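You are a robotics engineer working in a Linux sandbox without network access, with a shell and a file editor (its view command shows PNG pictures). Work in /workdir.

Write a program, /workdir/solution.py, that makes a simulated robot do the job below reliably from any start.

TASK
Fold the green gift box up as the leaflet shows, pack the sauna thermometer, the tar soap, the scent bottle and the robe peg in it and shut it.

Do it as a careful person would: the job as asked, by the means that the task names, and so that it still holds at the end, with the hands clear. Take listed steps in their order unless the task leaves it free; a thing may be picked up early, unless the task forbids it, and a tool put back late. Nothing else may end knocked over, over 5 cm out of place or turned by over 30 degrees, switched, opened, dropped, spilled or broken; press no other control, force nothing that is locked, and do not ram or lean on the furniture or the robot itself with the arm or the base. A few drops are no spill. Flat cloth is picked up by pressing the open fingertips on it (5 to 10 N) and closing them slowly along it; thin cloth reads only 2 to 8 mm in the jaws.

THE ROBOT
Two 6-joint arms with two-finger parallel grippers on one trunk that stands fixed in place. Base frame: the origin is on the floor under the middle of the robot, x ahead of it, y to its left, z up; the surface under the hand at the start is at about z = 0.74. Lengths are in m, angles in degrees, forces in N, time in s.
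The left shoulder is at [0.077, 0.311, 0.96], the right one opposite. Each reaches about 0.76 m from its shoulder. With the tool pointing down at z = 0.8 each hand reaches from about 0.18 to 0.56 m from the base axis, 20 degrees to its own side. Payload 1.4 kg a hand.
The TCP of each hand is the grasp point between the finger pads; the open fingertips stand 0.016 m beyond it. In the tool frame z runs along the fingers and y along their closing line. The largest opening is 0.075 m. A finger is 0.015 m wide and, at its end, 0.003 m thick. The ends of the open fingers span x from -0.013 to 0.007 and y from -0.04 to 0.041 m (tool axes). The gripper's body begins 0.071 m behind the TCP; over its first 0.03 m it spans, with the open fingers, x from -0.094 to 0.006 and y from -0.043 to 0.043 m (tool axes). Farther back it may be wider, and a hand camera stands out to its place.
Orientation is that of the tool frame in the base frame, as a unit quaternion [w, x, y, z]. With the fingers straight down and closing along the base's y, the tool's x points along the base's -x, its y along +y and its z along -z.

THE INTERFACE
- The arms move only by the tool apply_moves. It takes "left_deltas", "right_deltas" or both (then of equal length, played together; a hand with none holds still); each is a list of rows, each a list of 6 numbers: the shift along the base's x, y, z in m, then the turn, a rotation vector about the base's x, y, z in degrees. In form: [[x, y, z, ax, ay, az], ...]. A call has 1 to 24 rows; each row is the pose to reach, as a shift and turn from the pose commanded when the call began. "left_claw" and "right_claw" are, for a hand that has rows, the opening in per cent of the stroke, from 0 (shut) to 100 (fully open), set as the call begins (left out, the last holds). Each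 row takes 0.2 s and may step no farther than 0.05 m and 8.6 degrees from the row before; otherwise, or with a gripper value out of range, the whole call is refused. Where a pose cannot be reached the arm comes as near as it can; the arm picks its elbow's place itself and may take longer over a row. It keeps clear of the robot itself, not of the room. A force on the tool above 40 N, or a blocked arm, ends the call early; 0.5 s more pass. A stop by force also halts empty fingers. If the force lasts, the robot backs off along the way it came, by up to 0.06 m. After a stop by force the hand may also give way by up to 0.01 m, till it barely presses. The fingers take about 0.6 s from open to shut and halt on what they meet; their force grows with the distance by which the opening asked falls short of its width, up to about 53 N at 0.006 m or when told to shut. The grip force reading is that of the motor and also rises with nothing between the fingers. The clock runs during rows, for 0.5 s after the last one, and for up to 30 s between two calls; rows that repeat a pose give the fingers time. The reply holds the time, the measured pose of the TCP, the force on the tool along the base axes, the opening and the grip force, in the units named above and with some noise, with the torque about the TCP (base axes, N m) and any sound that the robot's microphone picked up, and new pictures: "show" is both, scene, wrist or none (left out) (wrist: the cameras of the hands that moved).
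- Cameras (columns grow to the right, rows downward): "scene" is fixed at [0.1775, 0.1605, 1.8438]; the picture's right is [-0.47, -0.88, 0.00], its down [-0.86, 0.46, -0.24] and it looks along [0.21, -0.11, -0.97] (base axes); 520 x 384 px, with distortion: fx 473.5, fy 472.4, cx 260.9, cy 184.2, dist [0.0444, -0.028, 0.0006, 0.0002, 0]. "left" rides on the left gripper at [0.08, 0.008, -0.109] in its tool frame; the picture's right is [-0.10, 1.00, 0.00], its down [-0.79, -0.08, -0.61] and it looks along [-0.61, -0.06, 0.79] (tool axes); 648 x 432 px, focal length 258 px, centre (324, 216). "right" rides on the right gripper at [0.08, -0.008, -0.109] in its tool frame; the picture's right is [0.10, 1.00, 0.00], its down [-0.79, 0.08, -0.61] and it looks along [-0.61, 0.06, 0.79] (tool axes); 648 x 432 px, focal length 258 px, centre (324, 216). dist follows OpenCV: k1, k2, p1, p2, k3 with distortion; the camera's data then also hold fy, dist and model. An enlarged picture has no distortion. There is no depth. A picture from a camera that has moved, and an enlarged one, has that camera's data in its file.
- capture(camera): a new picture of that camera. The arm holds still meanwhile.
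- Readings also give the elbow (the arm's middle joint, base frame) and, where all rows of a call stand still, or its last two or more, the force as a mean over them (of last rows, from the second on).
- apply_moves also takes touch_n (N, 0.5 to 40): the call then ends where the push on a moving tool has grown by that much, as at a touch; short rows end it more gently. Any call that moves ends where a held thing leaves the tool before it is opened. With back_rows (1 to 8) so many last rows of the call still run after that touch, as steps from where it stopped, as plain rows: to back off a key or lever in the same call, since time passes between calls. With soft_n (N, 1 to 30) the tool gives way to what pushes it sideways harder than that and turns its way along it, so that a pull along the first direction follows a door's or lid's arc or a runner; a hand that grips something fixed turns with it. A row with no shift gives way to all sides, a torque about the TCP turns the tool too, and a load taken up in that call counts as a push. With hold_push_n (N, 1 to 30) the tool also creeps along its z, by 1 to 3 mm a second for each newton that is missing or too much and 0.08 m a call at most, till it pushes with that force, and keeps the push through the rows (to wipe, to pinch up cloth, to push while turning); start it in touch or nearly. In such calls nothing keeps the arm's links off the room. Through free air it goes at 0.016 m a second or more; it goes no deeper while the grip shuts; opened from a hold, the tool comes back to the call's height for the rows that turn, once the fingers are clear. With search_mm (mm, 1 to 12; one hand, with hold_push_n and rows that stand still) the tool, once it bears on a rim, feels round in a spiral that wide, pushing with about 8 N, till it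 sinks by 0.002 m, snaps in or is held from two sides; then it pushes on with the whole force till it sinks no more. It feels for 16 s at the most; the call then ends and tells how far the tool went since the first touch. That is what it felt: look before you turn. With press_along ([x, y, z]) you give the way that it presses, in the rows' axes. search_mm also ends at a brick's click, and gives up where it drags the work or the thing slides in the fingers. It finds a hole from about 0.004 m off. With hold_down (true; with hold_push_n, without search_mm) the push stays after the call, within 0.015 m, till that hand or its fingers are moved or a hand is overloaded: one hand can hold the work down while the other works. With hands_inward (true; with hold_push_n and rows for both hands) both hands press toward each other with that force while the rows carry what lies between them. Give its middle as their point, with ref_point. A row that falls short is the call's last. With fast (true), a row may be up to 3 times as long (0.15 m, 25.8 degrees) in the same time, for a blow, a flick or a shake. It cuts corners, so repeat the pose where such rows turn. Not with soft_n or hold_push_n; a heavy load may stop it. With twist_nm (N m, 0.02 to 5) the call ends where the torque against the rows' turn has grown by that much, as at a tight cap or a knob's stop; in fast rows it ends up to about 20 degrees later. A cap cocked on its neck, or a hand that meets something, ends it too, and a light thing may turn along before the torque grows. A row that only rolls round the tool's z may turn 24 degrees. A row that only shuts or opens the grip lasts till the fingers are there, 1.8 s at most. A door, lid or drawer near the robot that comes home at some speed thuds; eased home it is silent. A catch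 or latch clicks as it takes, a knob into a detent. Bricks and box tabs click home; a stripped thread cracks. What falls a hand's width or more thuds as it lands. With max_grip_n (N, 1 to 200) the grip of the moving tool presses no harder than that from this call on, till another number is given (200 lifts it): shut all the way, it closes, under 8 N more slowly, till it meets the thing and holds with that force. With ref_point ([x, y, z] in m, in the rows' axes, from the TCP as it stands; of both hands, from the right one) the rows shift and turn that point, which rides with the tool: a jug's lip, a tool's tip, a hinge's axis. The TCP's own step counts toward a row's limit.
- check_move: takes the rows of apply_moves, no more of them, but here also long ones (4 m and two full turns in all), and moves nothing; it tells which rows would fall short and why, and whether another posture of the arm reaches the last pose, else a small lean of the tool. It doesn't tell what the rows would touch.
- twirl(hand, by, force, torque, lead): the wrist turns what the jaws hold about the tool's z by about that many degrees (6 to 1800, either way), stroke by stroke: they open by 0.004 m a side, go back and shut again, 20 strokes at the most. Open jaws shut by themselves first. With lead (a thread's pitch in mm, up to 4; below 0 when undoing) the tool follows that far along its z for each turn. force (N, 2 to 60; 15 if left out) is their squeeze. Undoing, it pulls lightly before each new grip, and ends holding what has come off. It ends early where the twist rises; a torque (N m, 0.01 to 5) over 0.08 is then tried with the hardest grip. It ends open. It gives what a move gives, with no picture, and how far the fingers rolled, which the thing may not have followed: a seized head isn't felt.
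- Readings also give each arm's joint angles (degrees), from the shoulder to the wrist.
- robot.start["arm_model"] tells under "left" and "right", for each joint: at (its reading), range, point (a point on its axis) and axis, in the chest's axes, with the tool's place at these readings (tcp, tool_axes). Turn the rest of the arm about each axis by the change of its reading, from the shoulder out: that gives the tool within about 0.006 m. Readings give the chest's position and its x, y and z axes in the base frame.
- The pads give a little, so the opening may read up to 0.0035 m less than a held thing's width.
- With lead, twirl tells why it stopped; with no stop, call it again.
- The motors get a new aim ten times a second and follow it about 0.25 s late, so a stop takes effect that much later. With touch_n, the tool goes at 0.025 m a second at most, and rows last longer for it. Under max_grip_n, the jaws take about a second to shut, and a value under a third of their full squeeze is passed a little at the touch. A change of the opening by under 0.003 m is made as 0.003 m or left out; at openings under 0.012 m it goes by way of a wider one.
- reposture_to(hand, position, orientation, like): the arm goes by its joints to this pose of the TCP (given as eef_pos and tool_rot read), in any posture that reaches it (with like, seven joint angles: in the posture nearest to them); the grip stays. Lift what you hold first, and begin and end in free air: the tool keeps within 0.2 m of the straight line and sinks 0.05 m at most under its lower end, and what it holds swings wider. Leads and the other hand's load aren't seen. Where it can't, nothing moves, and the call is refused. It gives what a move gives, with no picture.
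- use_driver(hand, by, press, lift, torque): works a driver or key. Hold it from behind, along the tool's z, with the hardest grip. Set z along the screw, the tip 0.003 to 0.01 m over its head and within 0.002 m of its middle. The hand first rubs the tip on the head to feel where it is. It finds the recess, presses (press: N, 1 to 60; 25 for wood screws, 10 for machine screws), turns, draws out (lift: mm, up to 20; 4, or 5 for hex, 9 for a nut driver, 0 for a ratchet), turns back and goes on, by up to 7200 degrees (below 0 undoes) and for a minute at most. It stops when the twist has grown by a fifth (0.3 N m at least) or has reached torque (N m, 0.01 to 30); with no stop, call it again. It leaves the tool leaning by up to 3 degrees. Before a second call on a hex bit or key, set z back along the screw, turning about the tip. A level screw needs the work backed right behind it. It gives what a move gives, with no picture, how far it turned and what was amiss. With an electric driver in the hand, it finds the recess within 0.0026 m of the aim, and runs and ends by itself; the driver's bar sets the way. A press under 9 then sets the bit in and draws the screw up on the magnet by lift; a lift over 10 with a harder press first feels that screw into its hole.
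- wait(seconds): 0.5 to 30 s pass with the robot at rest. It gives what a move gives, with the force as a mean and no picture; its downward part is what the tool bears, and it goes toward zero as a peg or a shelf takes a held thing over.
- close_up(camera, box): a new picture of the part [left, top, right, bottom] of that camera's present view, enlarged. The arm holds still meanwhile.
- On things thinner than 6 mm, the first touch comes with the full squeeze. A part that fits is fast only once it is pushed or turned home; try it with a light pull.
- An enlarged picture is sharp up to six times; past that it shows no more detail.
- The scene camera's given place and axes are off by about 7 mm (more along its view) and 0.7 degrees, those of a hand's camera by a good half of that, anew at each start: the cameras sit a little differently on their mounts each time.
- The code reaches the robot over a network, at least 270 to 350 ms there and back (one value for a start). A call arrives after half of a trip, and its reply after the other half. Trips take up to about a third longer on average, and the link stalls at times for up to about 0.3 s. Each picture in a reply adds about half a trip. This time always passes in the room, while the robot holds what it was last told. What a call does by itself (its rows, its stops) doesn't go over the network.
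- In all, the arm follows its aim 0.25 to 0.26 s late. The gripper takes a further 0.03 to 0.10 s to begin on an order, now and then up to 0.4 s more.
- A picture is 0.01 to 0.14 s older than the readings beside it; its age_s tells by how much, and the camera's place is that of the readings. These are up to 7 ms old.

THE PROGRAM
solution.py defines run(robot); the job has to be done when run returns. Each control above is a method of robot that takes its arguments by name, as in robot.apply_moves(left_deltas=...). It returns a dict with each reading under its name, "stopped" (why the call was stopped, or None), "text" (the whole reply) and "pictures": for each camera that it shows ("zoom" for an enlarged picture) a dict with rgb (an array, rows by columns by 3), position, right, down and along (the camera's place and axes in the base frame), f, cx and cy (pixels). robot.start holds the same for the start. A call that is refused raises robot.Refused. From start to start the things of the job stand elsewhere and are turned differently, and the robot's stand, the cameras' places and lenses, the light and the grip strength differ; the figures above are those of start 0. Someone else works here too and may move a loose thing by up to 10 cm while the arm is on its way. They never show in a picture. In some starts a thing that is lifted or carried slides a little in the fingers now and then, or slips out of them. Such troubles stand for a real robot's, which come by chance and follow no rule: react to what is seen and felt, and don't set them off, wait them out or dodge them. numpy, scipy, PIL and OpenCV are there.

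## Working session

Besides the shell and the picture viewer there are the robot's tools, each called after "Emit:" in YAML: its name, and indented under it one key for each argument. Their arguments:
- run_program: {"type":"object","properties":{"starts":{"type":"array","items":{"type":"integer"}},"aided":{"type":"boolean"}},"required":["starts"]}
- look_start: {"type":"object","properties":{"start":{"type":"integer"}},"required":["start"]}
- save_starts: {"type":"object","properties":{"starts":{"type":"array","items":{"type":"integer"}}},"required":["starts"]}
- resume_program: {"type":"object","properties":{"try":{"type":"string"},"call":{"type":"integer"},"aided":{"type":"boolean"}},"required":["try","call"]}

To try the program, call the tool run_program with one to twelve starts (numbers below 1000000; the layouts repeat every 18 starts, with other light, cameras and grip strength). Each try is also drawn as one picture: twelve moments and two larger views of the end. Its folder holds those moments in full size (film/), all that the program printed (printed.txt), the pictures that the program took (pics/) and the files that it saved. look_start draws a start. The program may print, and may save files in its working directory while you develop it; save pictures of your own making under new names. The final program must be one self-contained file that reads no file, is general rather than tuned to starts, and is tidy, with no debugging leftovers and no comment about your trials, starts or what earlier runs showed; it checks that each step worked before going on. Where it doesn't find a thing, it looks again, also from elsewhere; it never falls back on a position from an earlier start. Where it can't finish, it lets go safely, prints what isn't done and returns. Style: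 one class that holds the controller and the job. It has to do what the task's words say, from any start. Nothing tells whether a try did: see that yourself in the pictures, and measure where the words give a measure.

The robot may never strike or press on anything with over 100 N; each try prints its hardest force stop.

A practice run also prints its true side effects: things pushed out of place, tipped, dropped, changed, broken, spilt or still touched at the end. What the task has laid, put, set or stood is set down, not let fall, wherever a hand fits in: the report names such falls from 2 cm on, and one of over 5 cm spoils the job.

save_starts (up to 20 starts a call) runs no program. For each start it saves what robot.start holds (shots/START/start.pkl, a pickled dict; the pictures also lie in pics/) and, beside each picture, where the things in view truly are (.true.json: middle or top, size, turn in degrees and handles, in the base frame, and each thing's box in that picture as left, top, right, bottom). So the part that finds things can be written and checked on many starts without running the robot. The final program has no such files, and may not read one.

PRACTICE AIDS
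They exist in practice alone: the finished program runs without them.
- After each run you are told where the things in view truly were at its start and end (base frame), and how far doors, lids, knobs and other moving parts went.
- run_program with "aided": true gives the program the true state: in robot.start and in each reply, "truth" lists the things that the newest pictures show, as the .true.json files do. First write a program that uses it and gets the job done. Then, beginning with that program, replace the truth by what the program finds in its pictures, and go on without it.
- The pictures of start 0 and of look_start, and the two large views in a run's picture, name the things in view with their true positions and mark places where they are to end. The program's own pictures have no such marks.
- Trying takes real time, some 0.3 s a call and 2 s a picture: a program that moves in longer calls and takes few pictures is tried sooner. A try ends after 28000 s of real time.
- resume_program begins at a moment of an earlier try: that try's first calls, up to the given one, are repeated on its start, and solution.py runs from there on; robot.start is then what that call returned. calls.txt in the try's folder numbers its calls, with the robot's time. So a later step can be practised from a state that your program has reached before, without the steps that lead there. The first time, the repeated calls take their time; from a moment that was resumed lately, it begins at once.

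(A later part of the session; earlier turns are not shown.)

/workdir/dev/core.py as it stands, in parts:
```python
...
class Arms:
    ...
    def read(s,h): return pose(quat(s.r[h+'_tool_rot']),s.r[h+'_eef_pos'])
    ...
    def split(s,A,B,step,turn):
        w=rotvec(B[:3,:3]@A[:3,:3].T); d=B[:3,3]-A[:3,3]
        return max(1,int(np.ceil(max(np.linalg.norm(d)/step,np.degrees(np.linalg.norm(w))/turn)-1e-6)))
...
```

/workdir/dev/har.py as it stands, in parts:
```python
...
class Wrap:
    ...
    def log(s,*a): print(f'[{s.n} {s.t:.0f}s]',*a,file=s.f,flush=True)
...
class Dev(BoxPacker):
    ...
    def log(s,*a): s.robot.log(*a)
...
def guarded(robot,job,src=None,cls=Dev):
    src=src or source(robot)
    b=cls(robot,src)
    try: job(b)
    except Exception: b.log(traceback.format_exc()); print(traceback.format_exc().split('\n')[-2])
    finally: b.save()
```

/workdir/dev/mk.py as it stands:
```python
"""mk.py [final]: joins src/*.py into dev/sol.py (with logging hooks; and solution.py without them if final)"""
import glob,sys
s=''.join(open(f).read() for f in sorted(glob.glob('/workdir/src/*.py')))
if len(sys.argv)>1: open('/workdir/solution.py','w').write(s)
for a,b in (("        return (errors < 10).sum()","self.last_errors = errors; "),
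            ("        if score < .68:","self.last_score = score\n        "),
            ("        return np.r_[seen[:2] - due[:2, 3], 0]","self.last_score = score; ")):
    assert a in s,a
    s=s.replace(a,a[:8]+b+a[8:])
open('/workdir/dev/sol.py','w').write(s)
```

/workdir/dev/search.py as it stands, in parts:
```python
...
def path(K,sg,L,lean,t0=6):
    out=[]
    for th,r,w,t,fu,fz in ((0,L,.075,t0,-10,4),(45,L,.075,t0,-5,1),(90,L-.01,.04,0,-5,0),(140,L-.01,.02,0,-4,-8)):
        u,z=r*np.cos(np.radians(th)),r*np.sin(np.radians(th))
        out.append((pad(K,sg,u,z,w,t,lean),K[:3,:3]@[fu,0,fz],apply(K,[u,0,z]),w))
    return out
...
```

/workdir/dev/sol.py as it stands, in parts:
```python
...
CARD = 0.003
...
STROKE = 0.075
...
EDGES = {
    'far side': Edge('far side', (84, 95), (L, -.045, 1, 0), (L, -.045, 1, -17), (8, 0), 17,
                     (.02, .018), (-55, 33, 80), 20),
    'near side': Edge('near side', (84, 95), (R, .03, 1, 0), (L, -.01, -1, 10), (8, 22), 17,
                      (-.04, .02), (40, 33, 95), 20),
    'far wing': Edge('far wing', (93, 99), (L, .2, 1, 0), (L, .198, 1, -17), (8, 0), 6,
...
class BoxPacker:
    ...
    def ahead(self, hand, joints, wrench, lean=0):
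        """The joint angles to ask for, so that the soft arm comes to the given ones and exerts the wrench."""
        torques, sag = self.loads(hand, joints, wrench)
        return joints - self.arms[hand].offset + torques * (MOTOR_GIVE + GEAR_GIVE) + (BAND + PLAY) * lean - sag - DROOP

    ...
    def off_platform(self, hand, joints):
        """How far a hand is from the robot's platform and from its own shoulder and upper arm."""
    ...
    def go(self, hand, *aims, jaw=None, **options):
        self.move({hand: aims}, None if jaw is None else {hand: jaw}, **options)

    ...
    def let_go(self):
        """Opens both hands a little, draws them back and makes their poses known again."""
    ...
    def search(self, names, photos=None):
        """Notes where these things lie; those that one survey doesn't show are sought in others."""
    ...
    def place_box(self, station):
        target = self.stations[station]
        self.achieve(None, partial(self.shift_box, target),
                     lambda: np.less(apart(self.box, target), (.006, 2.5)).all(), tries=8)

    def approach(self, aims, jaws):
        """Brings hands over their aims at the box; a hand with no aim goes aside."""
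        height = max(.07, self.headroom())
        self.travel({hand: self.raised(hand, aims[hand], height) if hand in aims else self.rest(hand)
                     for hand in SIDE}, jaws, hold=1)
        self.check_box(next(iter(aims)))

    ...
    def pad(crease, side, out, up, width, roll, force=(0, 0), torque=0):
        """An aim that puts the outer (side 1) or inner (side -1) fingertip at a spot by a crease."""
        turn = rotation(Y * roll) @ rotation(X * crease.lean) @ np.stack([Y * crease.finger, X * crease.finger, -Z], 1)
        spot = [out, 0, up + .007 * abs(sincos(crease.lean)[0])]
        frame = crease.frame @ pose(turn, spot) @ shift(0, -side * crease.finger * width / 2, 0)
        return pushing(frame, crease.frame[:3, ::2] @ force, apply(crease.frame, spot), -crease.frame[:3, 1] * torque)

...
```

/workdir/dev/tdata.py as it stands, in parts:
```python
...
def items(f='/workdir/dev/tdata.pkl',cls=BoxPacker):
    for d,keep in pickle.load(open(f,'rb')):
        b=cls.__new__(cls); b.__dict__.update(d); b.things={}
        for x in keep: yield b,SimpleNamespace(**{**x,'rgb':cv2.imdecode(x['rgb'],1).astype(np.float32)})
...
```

```bash
cd /workdir; cat > dev/nipstat.py <<'E'
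import re,glob,sys,collections,numpy as np
lo,hi=int(sys.argv[1]),int(sys.argv[2])
P={'s2':'far side','s3':'near side','s6':'front','s7':'far wing','s8':'near wing','s9':'flap'}
D=collections.defaultdict(list)
for f in sorted(glob.glob('/workdir/runs/*/log.txt')):
    n=int(f.split('/')[3][:3])
    if not lo<=n<=hi: continue
    mark=None; cur=[]; stop=False
    L=open(f).read().split('\n')
    for i,l in enumerate(L):
        m=re.search(r'MARK (\w+)',l)
        if m: mark=m[1]
        if '~ nip:' in l:
            F=int(re.findall(r'F(\d+)',l)[-1]); cur.append(F)
            nxt=L[i+1]
            if 'TROUBLE' in nxt: D[P.get(mark,mark)].append((f.split('/')[3],cur,'STOP' if 'force' in nxt else 'other')); cur=[]
            elif len(cur)==5:
                seen=next((x for x in L[i+1:i+4] if 'seen' in x),'')
                D[P.get(mark,mark)].append((f.split('/')[3],cur,'ok',re.sub(r'.*? e\S+','',seen))); cur=[]
for k,v in D.items():
    ok=[x for x in v if x[2]=='ok']; st=[x for x in v if x[2]=='STOP']
    print(k,len(ok),'ok',len(st),'stops', 'F',np.mean([x[1] for x in ok],0).round(0) if ok else '', 'max',np.max([x[1] for x in ok],0) if ok else '', collections.Counter(len(x[1]) for x in st))
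    if len(sys.argv)>3:
        print('  ',[x[3].strip() for x in ok])
E
python3 dev/nipstat.py 118 132 v | cut -c1-1500
```

```text
None 5 ok 0 stops F [25. 24. 23. 17.  3.] max [26 25 25 19  3] Counter()
   ['wt=8 iw=-0(+6)', 'front=13(-3) wt=11(+8)', 'wt=8 iw=-0(+4)', 'wt=8(+6)', '']
far side 76 ok 1 stops F [22. 19. 18. 13.  3.] max [28 23 22 16  8] Counter({3: 1})
   ['fs=13', 'fs=12', 'fs=8', 'fs=13', 'fs=12', 'fs=12', 'fs=9', 'fs=10', 'fs=12', 'fs=12', 'fs=13', 'fs=4', 'fs=17', 'fs=10', 'fs=12', 'fs=14', 'fs=13', 'fs=13', 'fs=13', 'fs=12', 'fs=7', 'fs=12', 'fs=14', 'fs=13', 'fs=13', 'fs=12', 'fs=10', 'fs=13', 'fs=12', 'fs=13', 'fs=12', 'fs=11', 'fs=13', 'fs=13', 'fs=12', 'fs=14', 'fs=13', 'fs=13', 'fs=12', 'fs=12', 'fs=13', 'fs=12', 'fs=11', 'fs=12', 'fs=12', 'fs=6', 'fs=10', 'fs=13', 'fs=12', 'fs=12', 'fs=14', 'fs=13', 'fs=12', 'fs=12', 'fs=13', '', '', '', '', '', '', '', '', 'fs=8', 'fs=12', 'fs=12', 'fs=13', 'fs=14', 'fs=8', 'fs=13', 'fs=6', 'fs=13', 'fs=14', 'fs=13', 'fs=11', 'fs=12']
near side 67 ok 9 stops F [25. 25. 24. 18.  3.] max [27 27 27 32  5] Counter({3: 8, 2: 1})
   ['ns=14 nbe=0(-4)', 'ns=14', 'ns=10', 'ns=15', 'ns=14', 'ns=14', 'ns=14', 'ns=15', 'ns=14', 'ns=15', 'ns=15', 'ns=10', 'ns=15(+3)', 'ns=14', 'ns=15', 'ns=15', 'ns=15', 'ns=14', 'ns=14', 'ns=14 nfe=0(-4)', 'ns=14', 'ns=8', 'ns=15', 'ns=15', 'ns=11', 'ns=8', 'ns=13', 'ns=15 nfe=0(-4)', 'ns=15', 'ns=8 nfe=0(-4) nbe=0(-4)', 'ns=14', 'ns=14', 'ns=15', 'ns=15(+3)', 'ns=15', 'ns=10', 'ns=12', 'ns=15', 'ns=15', 'ns=14', 'ns=15', 'ns=13', 'ns=15', 'ns=15', 'ns=5', 'ns=14', 'ns=14', 'ns=13', 'ns=14', 'ns=14', 'ns=15', 'ns=15(+3)', 'ns=14', 'ns=14', 'ns=14', 'ns=14', 'ns=15', 'ns=15', 'ns=14', 'ns=14', 'ns=15', 'ns=14', 'ns=15', 'ns=14', 'ns=14 nfe=0(-4) nbe=0(-4)', 'ns=14', 'ns=8']
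front 70 ok 0 stops F [26. 26. 26. 19.  2.] max [28 28 28 23  4] Counter()
   ['wt=7', 'wt=7(+8)', 'wt=14', 'wt=8 iw=-0(+4)', 'wt=7 iw=-0(+5)', 'wt=8 iw=-1(+5)', 'wt=8', 'wt=6(+8)', 'wt=8', 'wt=8 iw=-0(+5)', 'wt=7 iw=0(+5)', 'wt=8', 'wt=8(-5) iw=-0(+8)', 'wt=8', 'wt=8(-4) iw=-0(+7)', 'wt=8 iw=0(+6)', 'wt=8(+4)', 'wt=8(+7) iw=0(-4)', 'wt=8', 'wt=8(-3) iw=-1(+5)', 'wt=8(-3) iw=-0(+5)', 'wt=7', 'wt=8', 'wt=8(-3) iw=-0(+6)', 'wt=8(+7)', 'wt=8', 'wt=8', 'wt=8', 'wt=8', 'wt=8(-3) iw=-0(+4)', 'wt=8', 'wt=7', 'wt=8 iw=0(+4)', 'wt=5 iw=3', 'wt=7', 'wt=8(-3) iw=0(+6)', 'wt=8(-5) iw=-0(+7)', 'wt=8(-4) iw=-0(+8)', 'wt=8(+3)', 'wt=7(+7)', 'wt=8 iw=-0(+4)', 'wt=8(+6) iw=-0(-4)', 'wt=8(+4)', 'wt=8', 'wt=8 iw=0(+4)', 'wt=8(-3) iw=-0(+5)', 'wt=8(+3)', 'wt=8 iw=-0(+5)', 'wt=7(+5)', 'wt=8 iw=1(+4)', '', 'wt=7(-11) iw=-0(+13)', 'wt=8(+3)', 'wt=15(-6) iw=1(+8)', 'wt=8(+4)', 'wt=8 iw=1(+5)', 'wt=8 iw=0(+4)', 'wt=7 iw=-1(+4)', 'wt=8(+4)', 'wt=9 iw=0(+4)', 'wt=7', 'wt=8 iw=0(+4)', 'wt=7', 'wt=9(-5) iw=0(+7)', 'wt=8(+13) iw=0(-10)', 'wt=9 iw=0(+4)', 'wt=7', 'wt=8(-4) iw=-0(+6)', 'wt=8 iw=1(+4)', 'wt=7']
far wing 68 ok 0 stops F [24. 21. 20. 14.  3.] max [26 23 22 17  8] Counter()
   ['fw=10', 'fw=13', 'fw=7', 'fw=12', 'fw=14', 'fw=15', 'fw=7', 'fw=2', 'fw=16', 'fw=12', 'fw=15', 'fw=15', 'fw=8', 'fw=10', 'fw=15', 'fw=16', 'fw=15', 'fw=15', 'fw=6', 'fw=13', 'fw=8', 'fw=14', 'fw=16', 'fw=16', 'fw=15', 'fw=15', 'fw=6', 'fw=7', 'fw=15', 'fw=15', 'fw=13', 'fw=11', 'fw=14', 'fw=15', 'fw=8', 'fw=15', 'fw=14', 'fw=14', 'fw=12', 'fw=15', 'fw=14', 'fw=14', 'fw=7', 'fw=13', 'fw=15', 'fw=14', 'fw=11', 'fw=15', 'fw=11', 'fw=15', 'fw=16', 'fw=15', 'fw=15', 'fw=16', 'fw=16', 'fw=13', 'fw=15', 'fw=15', 'fw=15', 'fw=15', 'fw=9', 'fw=13', 'fw=16', 'fw=16', 'fw=16', 'fw=13', 'fw=13', 'fw=15']
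near wing 72 ok 16 stops F [24. 24. 24. 18.  3.] max [26 27 28 23  5] Counter({2: 14, 3: 1, 4: 1})
   ['nw=17(-4)', 'nw=16', 'nw=15', 'nw=17', 'nw=11(-4)', 'nw=16(-3)', 'nw=16', 'nw=16', 'nw=27', 'nw=16', 'nw=16(-5)', 'nw=17(-4)', 'nw=6', 'nw=12', 'nw=16(-3)', 'nw=16', 'nw=16(-3)', 'nw=17', 'nw=16', 'nw=15', '', 'nw=16(-5)', 'nw=16(-3)', 'nw=16(+4)', 'nw=16', 'nw=16(-3)', 'nw=17(-4)', 'nw=7', 'nw=14(-4)', 'nw=16(-4)', 'nw=27(-9)', 'nw=15(-3)', 'nw=12', 'nw=14(-4)', 'nw=16(-3)', 'nw=17(-3)', 'nw=8', 'nw=16', 'nw=16(-4)', 'nw=17(-4)', 'nw=16(-5)', 'nw=16(-3)', 'nw=16', 'nw=16', 'nw=15', 'nw=16(-3)', 'nw=17', 'nw=16', '', 'nw=9', 'nw=16(-4)', 'nw=17(-4)', 'nw=16(-4)', 'nw=15', 'nw=16(-3)', 'nw=15(+4)', 'nw=15', 'nw=16(-3)', 'nw=16(-4)', 'nw=16', 'nw=17(-4)', 'nw=17(-3)', 'nw=17(+4)', 'nw=15(-5)', 'nw=16(-4)', 'nw=26', 'nw=16(-3)', 'nw=16(-3)', 'nw=15(-4)', 'nw=8(-3)', 'nw=16(-5)', 'nw=15(-5)']
flap 66 ok 0 stops F [23. 23. 23. 18.  2.] max [26 26 26 21  5] Counter()
   ['flap=16', 'flap=16(-3)', 'flap=10', 'flap=15', 'flap=16', 'flap=16', 'flap=15(-3)', 'flap=16', 'flap=16', 'flap=16(-3)', 'flap=16', 'flap=14', 'flap=16', 'flap=16(-4)', 'flap=16', 'flap=16(-3)', 'flap=16(-4)', 'flap=16', 'flap=16', 'flap=14', 'flap=16(-3)', 'flap=15', 'flap=16', 'flap=17(-3)', 'flap=16', 'flap=16', 'flap=16', 'flap=16', 'flap=8', 'flap=13', 'flap=15', 'flap=17(-4)', 'flap=15', 'flap=15(-3)', 'flap=16(-3)', 'flap=16(-4)', 'flap=16(-3)', 'flap=17(-3)', 'flap=17(-3)', 'flap=15(-3)', 'flap=16', 'flap=15', 'flap=16(-4)', 'flap=16', 'flap=13(-3)', 'flap=16', 'flap=14', 'flap=15', 'flap=16(-3)', 'flap=16', 'flap=15', 'flap=14', 'flap=16', 'flap=16', 'flap=16', 'flap=17(-3)', 'flap=16(-5)', 'flap=16', 'flap=14', 'flap=16(-3)', 'flap=16(-4)', 'flap=16', 'flap=14(-3)', 'flap=14', 'flap=15(-4)', 'flap=16(-4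)']
```

```bash
cd /workdir; python3 dev/mk.py; cat > solution.py <<'E'
import sys; sys.path.insert(0,'/workdir/dev')
from har import *
def job(b):
    name='near wing'; r=EDGES[name]; b.loose=[name]
    b.place_box(r.station)
    hand,*where_=r.nip
    def trial(tag,press=22,jaw=True,shift_=True,roll2=3,slow=False):
        crease=b.crease(name,*where_); inset=.018; span=inset+crease.length; opening=min(STROKE,span+.008)
        def aim(width,roll,force=0,torque=0,up=CARD): return b.pad(crease,-1,-inset,up,width,roll,(-2*(torque>0),-force),torque)
        def F(t): b.log('F',tag,t,b.reply[b.arms[hand].name+'_contact_force'],b.reply[b.arms[hand].name+'_ft_torque'],b.reply[b.arms[hand].name+'_joint angles'],b.reply[b.arms[hand].name+'_finger_force'])
        try:
            b.approach({hand:aim(opening,-5)[0]},{hand:opening})
            b.go(hand,aim(opening,2.5,up=.008),aim(opening,2.5),aim(opening,2.5,press)); F(1)
            b.log('asked',b.arms[hand].asked[:3,3],b.arms[hand].read[:3,3],'plat',b.off_platform(hand,b.ahead(hand,b.arms[hand].joints,b.arms[hand].wrench)))
            b.go(hand,aim(span+.001,roll2,press) if shift_ else aim(opening,2.5,press),jaw=span-.016 if jaw else None,grip=7,hold=1); F(2)
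            b.go(hand,aim(STROKE,-2,8),aim(STROKE,-5,up=.008),aim(STROKE,-5,up=.07),jaw=STROKE,grip=200,step=.02,turn=8)
            b.log('RESULT',tag,'ok')
        except RuntimeError as e:
            b.log('RESULT',tag,'STOP'); b.let_go()
    for k in range(2):
        trial('same'); trial('jawonly',shift_=False); trial('shiftonly',jaw=False); trial('p19',19); trial('p16',16)
def run(robot): guarded(robot,job)
E
```

```text
(no output)
```

Emit:
resume_program:
  try: "132_start334"
  call: 360
  aided: true

```text
start 334: the program ran to its end; ended at 1015 s after 78 calls; force stops 4, the hardest at 40 N; side effects: none; picture: runs/133_start334/film.png
truly, at the start (base frame, m): green gift box middle [0.371, -0.048, 0.741], turned -178.0 degrees; sauna thermometer middle [0.454, 0.31, 0.752], turned 174.0 degrees; green gift box inside top [0.371, -0.05, 0.743], turned -178.0 degrees; tar soap middle [0.556, 0.216, 0.752], turned -146.0 degrees; scent bottle middle [0.398, -0.431, 0.752], turned -150.0 degrees; robe peg middle [0.629, -0.374, 0.755], turned -124.0 degrees; green gift box wall top middle [0.366, 0.085, 0.741], turned to -0.0 degrees (shut 90.0, open 0.0); green gift box inner wall middle [0.365, 0.112, 0.741], turned to -0.0 degrees (shut 90.0, open 0.0); green gift box front wall middle [0.367, 0.058, 0.741], turned to -0.0 degrees (shut 90.0, open 0.0); green gift box lid middle [0.378, -0.254, 0.741], turned to 0.0 degrees (shut 90.0, open 0.0); green gift box right lid wing middle [0.263, -0.262, 0.741], turned to 0.0 degrees (shut 90.0, open 0.0); green gift box right front ear middle [0.241, 0.055, 0.741], turned to -0.0 degrees (shut 90.0, open 0.0); green gift box back wall middle [0.375, -0.154, 0.741], turned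 to -0.0 degrees (shut 90.0, open 0.0); green gift box right back ear middle [0.249, -0.158, 0.741], turned to 0.0 degrees (shut 90.0, open 0.0); green gift box lid flap middle [0.382, -0.35, 0.741], turned to 0.0 degrees (shut 90.0, open 0.0); green gift box right side middle [0.245, -0.053, 0.741], turned to 0.0 degrees (shut 90.0, open 0.0)
truly, at the end (base frame, m): green gift box middle [0.389, 0.233, 0.742], turned -180.0 degrees; sauna thermometer middle [0.306, 0.476, 0.752], turned -142.0 degrees; green gift box inside top [0.389, 0.231, 0.743], turned -180.0 degrees; tar soap middle [0.446, 0.46, 0.752], turned -157.0 degrees; scent bottle middle [0.398, -0.431, 0.752], turned -150.0 degrees; robe peg middle [0.629, -0.374, 0.755], turned -124.0 degrees; green gift box right lid wing middle [0.274, 0.023, 0.742], turned to 0.6 degrees (shut 90.0, open 0.0); green gift box lid middle [0.39, 0.027, 0.741], turned to 0.1 degrees (shut 90.0, open 0.0); green gift box right back ear middle [0.315, 0.155, 0.765], turned to 91.2 degrees (shut 90.0, open 0.0); green gift box lid flap middle [0.39, -0.069, 0.742], turned to 0.4 degrees (shut 90.0, open 0.0); green gift box back wall middle [0.389, 0.127, 0.742], turned to -0.1 degrees (shut 90.0, open 0.0); green gift box wall top middle [0.388, 0.311, 0.79], turned to 87.3 degrees (shut 90.0, open 0.0); green gift box right side middle [0.288, 0.232, 0.766], turned to 91.5 degrees (shut 90.0, open 0.0); green gift box left lid wing middle [0.485, 0.024, 0.76], turned to 94.0 degrees (shut 90.0, open 0.0); green gift box front wall middle [0.388, 0.315, 0.766], turned to 89.4 degrees (shut 90.0, open 0.0); green gift box inner wall middle [0.388, 0.308, 0.766], turned to 91.8 degrees (shut 90.0, open 0.0)
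truly, parts that move: green gift box wall top turns from 90 (shut) to 0 (open) degrees: -0 at the start, -0.3 to 97.6 on the way, 87.3 at the end; green gift box inner wall turns from 90 (shut) to 0 (open) degrees: -0 at the start, -0 to 107.1 on the way, 91.8 at the end; green gift box front wall turns from 90 (shut) to 0 (open) degrees: -0 at the start, -1.6 to 90.6 on the way, 89.4 at the end; green gift box lid turns from 90 (shut) to 0 (open) degrees: 0 at the start, -0.2 to 1.1 on the way, 0.1 at the end; green gift box right lid wing turns from 90 (shut) to 0 (open) degrees: 0 at the start, 0 to 0.7 on the way, 0.6 at the end; green gift box right front ear turns from 90 (shut) to 0 (open) degrees: -0 at the start, -77.4 to 162.1 on the way, 89.6 at the end; green gift box back wall turns from 90 (shut) to 0 (open) degrees: -0 at the start, -1.4 to 0.4 on the way, -0.1 at the end; green gift box right back ear turns from 90 (shut) to 0 (open) degrees: 0 at the start, -77.4 to 162 on the way, 91.2 at the end
```

```bash
cd /workdir; ls runs | tail -3; grep -E "\] F |RESULT|asked" runs/133_start334/log.txt | cut -c1-220
```

```text
132_start342
132_start343
133_start334
[373 882s] F same 1 [0.4, -1.3, 26.1] [-0.17, -0.09, -0.02] [62.4, 47.3, 0.0, 90.0, 39.1, 90.4, -30.0] 0.0
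[373 882s] asked [0.2294 0.0189 0.6994] [0.2661 0.0446 0.7575] plat 0.022014064502493425
[374 883s] RESULT same STOP
[384 904s] F jawonly 1 [0.5, -1.3, 25.5] [-0.13, -0.17, 0.0] [62.4, 47.3, 0.0, 90.2, 39.2, 90.4, -29.7] 0.0
[384 904s] asked [0.2294 0.0189 0.6994] [0.2655 0.0434 0.757 ] plat 0.022014064502493425
[385 910s] RESULT jawonly STOP
[395 931s] F shiftonly 1 [1.3, -0.8, 25.2] [-0.15, -0.05, -0.09] [62.4, 47.5, 0.0, 89.8, 39.3, 90.4, -30.1] 0.2
[395 931s] asked [0.2294 0.0189 0.6994] [0.2661 0.0448 0.7574] plat 0.022014064502493425
[396 933s] F shiftonly 2 [-0.4, -0.7, 24.8] [-0.15, -0.3, 0.0] [62.1, 47.6, 0.0, 89.7, 39.4, 90.5, -30.1] 0.0
[397 935s] RESULT shiftonly ok
[400 941s] F p19 1 [0.9, -1.0, 21.8] [-0.11, 0.05, -0.02] [62.5, 47.4, 0.0, 89.8, 39.4, 90.6, -29.8] 0.0
[400 941s] asked [0.2347 0.0223 0.7059] [0.266  0.0448 0.7577] plat 0.024227698789650153
[401 942s] F p19 2 [-0.6, 0.1, 21.9] [-0.19, -0.31, -0.03] [62.2, 47.4, 0.0, 89.8, 39.3, 90.7, -29.8] 5.4
[402 945s] RESULT p19 ok
[405 950s] F p16 1 [2.4, 0.4, 19.3] [-0.09, 0.11, -0.06] [62.4, 47.4, 0.0, 89.6, 39.7, 90.7, -29.8] 0.1
[405 950s] asked [0.24   0.0255 0.7126] [0.2669 0.0444 0.7584] plat 0.027249489638518493
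[406 952s] F p16 2 [-0.5, -0.5, 18.8] [-0.02, 0.03, 0.02] [62.2, 47.5, 0.0, 89.6, 39.6, 91.1, -29.9] 3.8
[407 954s] RESULT p16 ok
[410 960s] F same 1 [0.6, -1.3, 24.3] [-0.12, -0.12, 0.01] [62.4, 47.2, 0.0, 90.3, 38.9, 90.3, -29.7] 0.1
[410 960s] asked [0.2294 0.0189 0.6994] [0.2659 0.0445 0.7573] plat 0.022014064502493425
[411 962s] F same 2 [0.0, 0.2, 25.3] [-0.12, -0.44, -0.04] [62.1, 47.5, 0.0, 89.8, 39.4, 90.5, -29.8] 3.9
[412 964s] RESULT same ok
[415 970s] F jawonly 1 [1.3, 0.1, 25.4] [-0.08, -0.12, 0.05] [62.4, 47.4, 0.0, 90.0, 39.1, 90.3, -29.8] 0.0
[415 970s] asked [0.2294 0.0189 0.6994] [0.266  0.0448 0.7568] plat 0.022014064502493425
[416 971s] RESULT jawonly STOP
[426 992s] F shiftonly 1 [1.4, -1.7, 23.5] [-0.1, -0.18, 0.02] [62.4, 47.2, 0.0, 90.2, 39.0, 90.4, -29.9] 0.0
[426 992s] asked [0.2294 0.0189 0.6994] [0.2656 0.0446 0.7574] plat 0.022014064502493425
[427 993s] F shiftonly 2 [-0.9, -2.0, 24.9] [-0.04, -0.78, 0.01] [62.1, 47.6, 0.0, 89.6, 39.7, 90.4, -30.0] 0.1
[428 996s] RESULT shiftonly ok
[431 1002s] F p19 1 [2.2, 1.2, 22.1] [-0.11, 0.1, -0.03] [62.4, 47.4, 0.0, 89.7, 39.3, 90.5, -29.7] 0.1
[431 1002s] asked [0.2347 0.0223 0.7059] [0.2669 0.0454 0.7579] plat 0.024227698789650153
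[432 1003s] F p19 2 [-1.1, -2.0, 22.3] [-0.13, -0.35, -0.05] [62.1, 47.5, 0.0, 89.7, 39.3, 90.6, -29.8] 5.6
[433 1005s] RESULT p19 ok
[436 1011s] F p16 1 [2.1, 2.2, 19.1] [-0.1, 0.2, 0.01] [62.5, 47.4, 0.0, 89.7, 39.5, 90.7, -30.0] 0.1
[436 1011s] asked [0.24   0.0255 0.7126] [0.2671 0.0451 0.7587] plat 0.027249489638518493
[437 1012s] F p16 2 [0.0, 0.4, 17.2] [-0.13, -0.1, 0.08] [62.2, 47.4, 0.0, 89.6, 39.4, 91.0, -30.1] 8.6
[438 1015s] RESULT p16 ok
```

```bash
cd /workdir; cat src/35_things.py; tools/wl 132_start339 597 760 | grep -v "^[0-9]* \(let_\|carr\|set_\)" | cut -c1-200 | tail -40
```

```text
    # ------------------------------------------------------------------ seeing the things

    @staticmethod
    def toned(photo):
        """Where a photo shows green card, and its tones with wood in place of the card."""
        if not hasattr(photo, 'card'):
            photo.card = np.float32(greenness(photo.rgb) > .04)
            photo.tones = tones(np.where(photo.card[..., None], WOOD, photo.rgb))
        return photo.card, photo.tones

    def likeness(self, look, photo, guesses, blur, distance):
        """How well a photo shows a thing's looks at each guess (x, y, yaw), with details under blur left out."""
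        (card, image), grain = self.toned(photo), distance / FOCAL
        image = cv2.GaussianBlur(image, (0, 0), blur / grain)
        known = sample(cv2.GaussianBlur(look.image, (0, 0), 1000 * np.hypot(blur, .8 * grain)), look.spots)
        sin, cos = sincos(guesses[:, 2])
        turns = np.array([[cos, sin], [-sin, cos]]).transpose(2, 0, 1) * np.diag(self.flip)[:2, None]
        points = look.points[:, :2] @ turns + guesses[:, None, :2]
        points = np.dstack([points, np.broadcast_to(TABLE + look.points[:, 2], points.shape[:2])])
        pixels = np.clip(project(apply(inverse(self.camera(photo)), points)), -99, 999)
        seen, card = np.float32(in_picture(pixels) * sample(self.unhidden(photo), pixels)), sample(card, pixels)
        weights = (seen * look.weights)[..., None]
        weights /= weights.sum(1, keepdims=True) + 1e-6
        found, known = ((part - (part * weights).sum(1, keepdims=True)) * np.sqrt(weights)
                        for part in (sample(image, pixels), known))
        match = 2 * (found * known).sum((1, 2)) / ((found ** 2 + known ** 2).sum((1, 2)) + .004)
        match += .1 * card[:, ~look.own].mean(1) - .7 * np.maximum(card[:, look.own].mean(1) - .1, 0)
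        return match * np.minimum(.4 + .8 * seen[:, look.own].mean(1), 1)

    def refine(self, model, photo, guess):
        """The likeness and the guess (x, y, yaw) at which a photo shows the thing best, near a first guess."""
        steps = np.array(list(product((-1, 0, 1), (-1, 0, 1), (0,) if model.round else (-1500, 0, 1500))))
        eye = apply(inverse(on_table(*guess) @ self.flip), self.camera(photo)[:3, 3])
        look = looks(model, eye, 2)
        for size in (.004, .004, .003, .002, .0012, .0007, .0004):
            scores = self.likeness(look, photo, guess + steps * size, .001 + .6 * size, np.linalg.norm(eye))
            guess = guess + steps[scores.argmax()] * size
        return scores.max(), guess

    def spin(self, model, photo, guess):
        """A guess turned about the thing's dial to where the rest of the thing fits best."""
        look, hub = looks(model, Z, 3), apply(on_table(*guess), [*model.dial, 0])
        look.weights *= np.linalg.norm(look.points[:, :2] - model.dial, axis=1) > .028
        guesses = np.array([[*(hub[:2] - rotation(Z * yaw)[:2, :2] @ model.dial), yaw] for yaw in range(0, 360, 4)])
        distance = np.linalg.norm(self.camera(photo)[:3, 3] - hub)
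        return guesses[self.likeness(look, photo, guesses, .001, distance).argmax()]

    def spot_thing(self, model, photo, area):
        """The likeness and the guess (x, y, yaw) at which a photo shows the thing best, in an area of cells."""
        eye, light = self.camera(photo)[:3, 3], self.toned(photo)[1][..., 0]
        contrast = cv2.GaussianBlur(np.abs(light - cv2.blur(light, (61, 61))), (0, 0), 7)
        contrast, seen = self.from_above(photo, contrast, .022)
        contrast = (contrast * (seen & area & self.steep(photo)))[::2, ::2].ravel()
        if not contrast.any():
            return 0, np.zeros(3)
        places = GRID[::2, ::2, :2].reshape(-1, 2)[np.argsort(-contrast)[:min(1000, np.count_nonzero(contrast))]]
        guesses = np.array([[*place, yaw] for place in places for yaw in range(0, 1 if model.round else 360, 15)])
        look = looks(model, Z, 5)
        scores = np.concatenate([self.likeness(look, photo, part, .0025, 1.25 * (eye[2] - TABLE))
                                 for part in np.array_split(guesses, 1 + len(guesses) // 2000)])
        found = []
        for _ in range(5):
            guess = guesses[scores.argmax()]
            scores[(np.abs(guesses - guess) < [.02, .02, 40]).all(1)] = -1
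            found.append(self.refine(model, photo, guess))
        score, guess = max(found, key=lambda entry: entry[0])
        return score, self.refine(model, photo, self.spin(model, photo, guess))[1] if model.dial else guess

    def lies(self, name):
        """The ways in which a thing may lie."""
        return [THINGS[name]] + TIPPED.get(name, []) * (name in self.fumbled)

    def find_thing(self, name, photos, around=None):
        """The thing's pose on the table or around a place, or None; notes which way up it lies."""
        area = self.room > 0 if around is None else np.linalg.norm(GRID - around, axis=2) < .14
        for other, place in self.things.items():
            if other != name and place is not None:
                area &= np.linalg.norm(GRID - place[:3, 3], axis=2) > .03
        found = []
        for model in self.lies(name):
            scores, guesses = map(np.array, zip(*(self.spot_thing(model, photo, area) for photo in photos)))
            scores -= .03 * (model is not THINGS[name])
            near = np.linalg.norm(guesses[:, None, :2] - guesses[:, :2], axis=2) < .03
            found += zip(near @ np.maximum(scores - .66, 0) ** 2 + scores / 1000, scores, guesses, repeat(model))
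        _, score, guess, model = max(found, key=lambda entry: entry[0])
        if score < .68:
            return None
        self.models[name] = model
        return on_table(*guess)

    def search(self, names, photos=None):
        """Notes where these things lie; those that one survey doesn't show are sought in others."""
        photos = photos or self.survey()
        for further in (True, False, None):
            self.things.update({name: self.find_thing(name, photos) for name in names})
            names = [name for name in names if self.things[name] is None]
            if not names or further is None:
                break
            photos = self.survey(further)
            self.map_table(photos)
        if names:
            raise Unfinished(f'the {names[0]} is nowhere to be seen')
597 1445s] seen 0.353,0.002,180 e-1,1,0.2 
597 1445s] MARK s14
599 1452s] thing be peg 1 0.84 err -4,2,-111 at 0.46,-0.42 tilt 0
601 1456s] thing be peg 1 0.80 err -4,2,-111 at 0.46,-0.42 tilt 0
607 1469s] DROP robe peg right row 11 of 28 from [-0.122 0.218 0.081] to [-0.12 0.222 0.015] tilt 0
607 1469s] TROUBLE staged: the held thing left the tool | attempt:1943>carry:8>carry:1403>travel:684>move:610>send:18
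616 1485s] thing be peg 1 0.56 
631 1510s] thing be peg 10 0.67 
649 1554s] thing be peg 12 0.64 
664 1596s] thing be peg 10 0.68 err -3,-3,86 at 0.48,-0.22 tilt 0 LIE2
668 1622s] seen 0.353,0.002,180 e-1,1,0.2 
670 1628s] thing be peg 1 0.55 LIE2
685 1653s] thing be peg 10 0.58 LIE2
703 1696s] thing be peg 12 0.68 err 18,-8,-132 at 0.47,-0.20 tilt 0
706 1724s] thing be peg 1 0.63 
721 1749s] thing be peg 10 0.59 
739 1793s] thing be peg 12 0.67 
754 1836s] thing be peg 10 0.59 
754 1836s] FAILED the robe peg is nowhere to be seen
```

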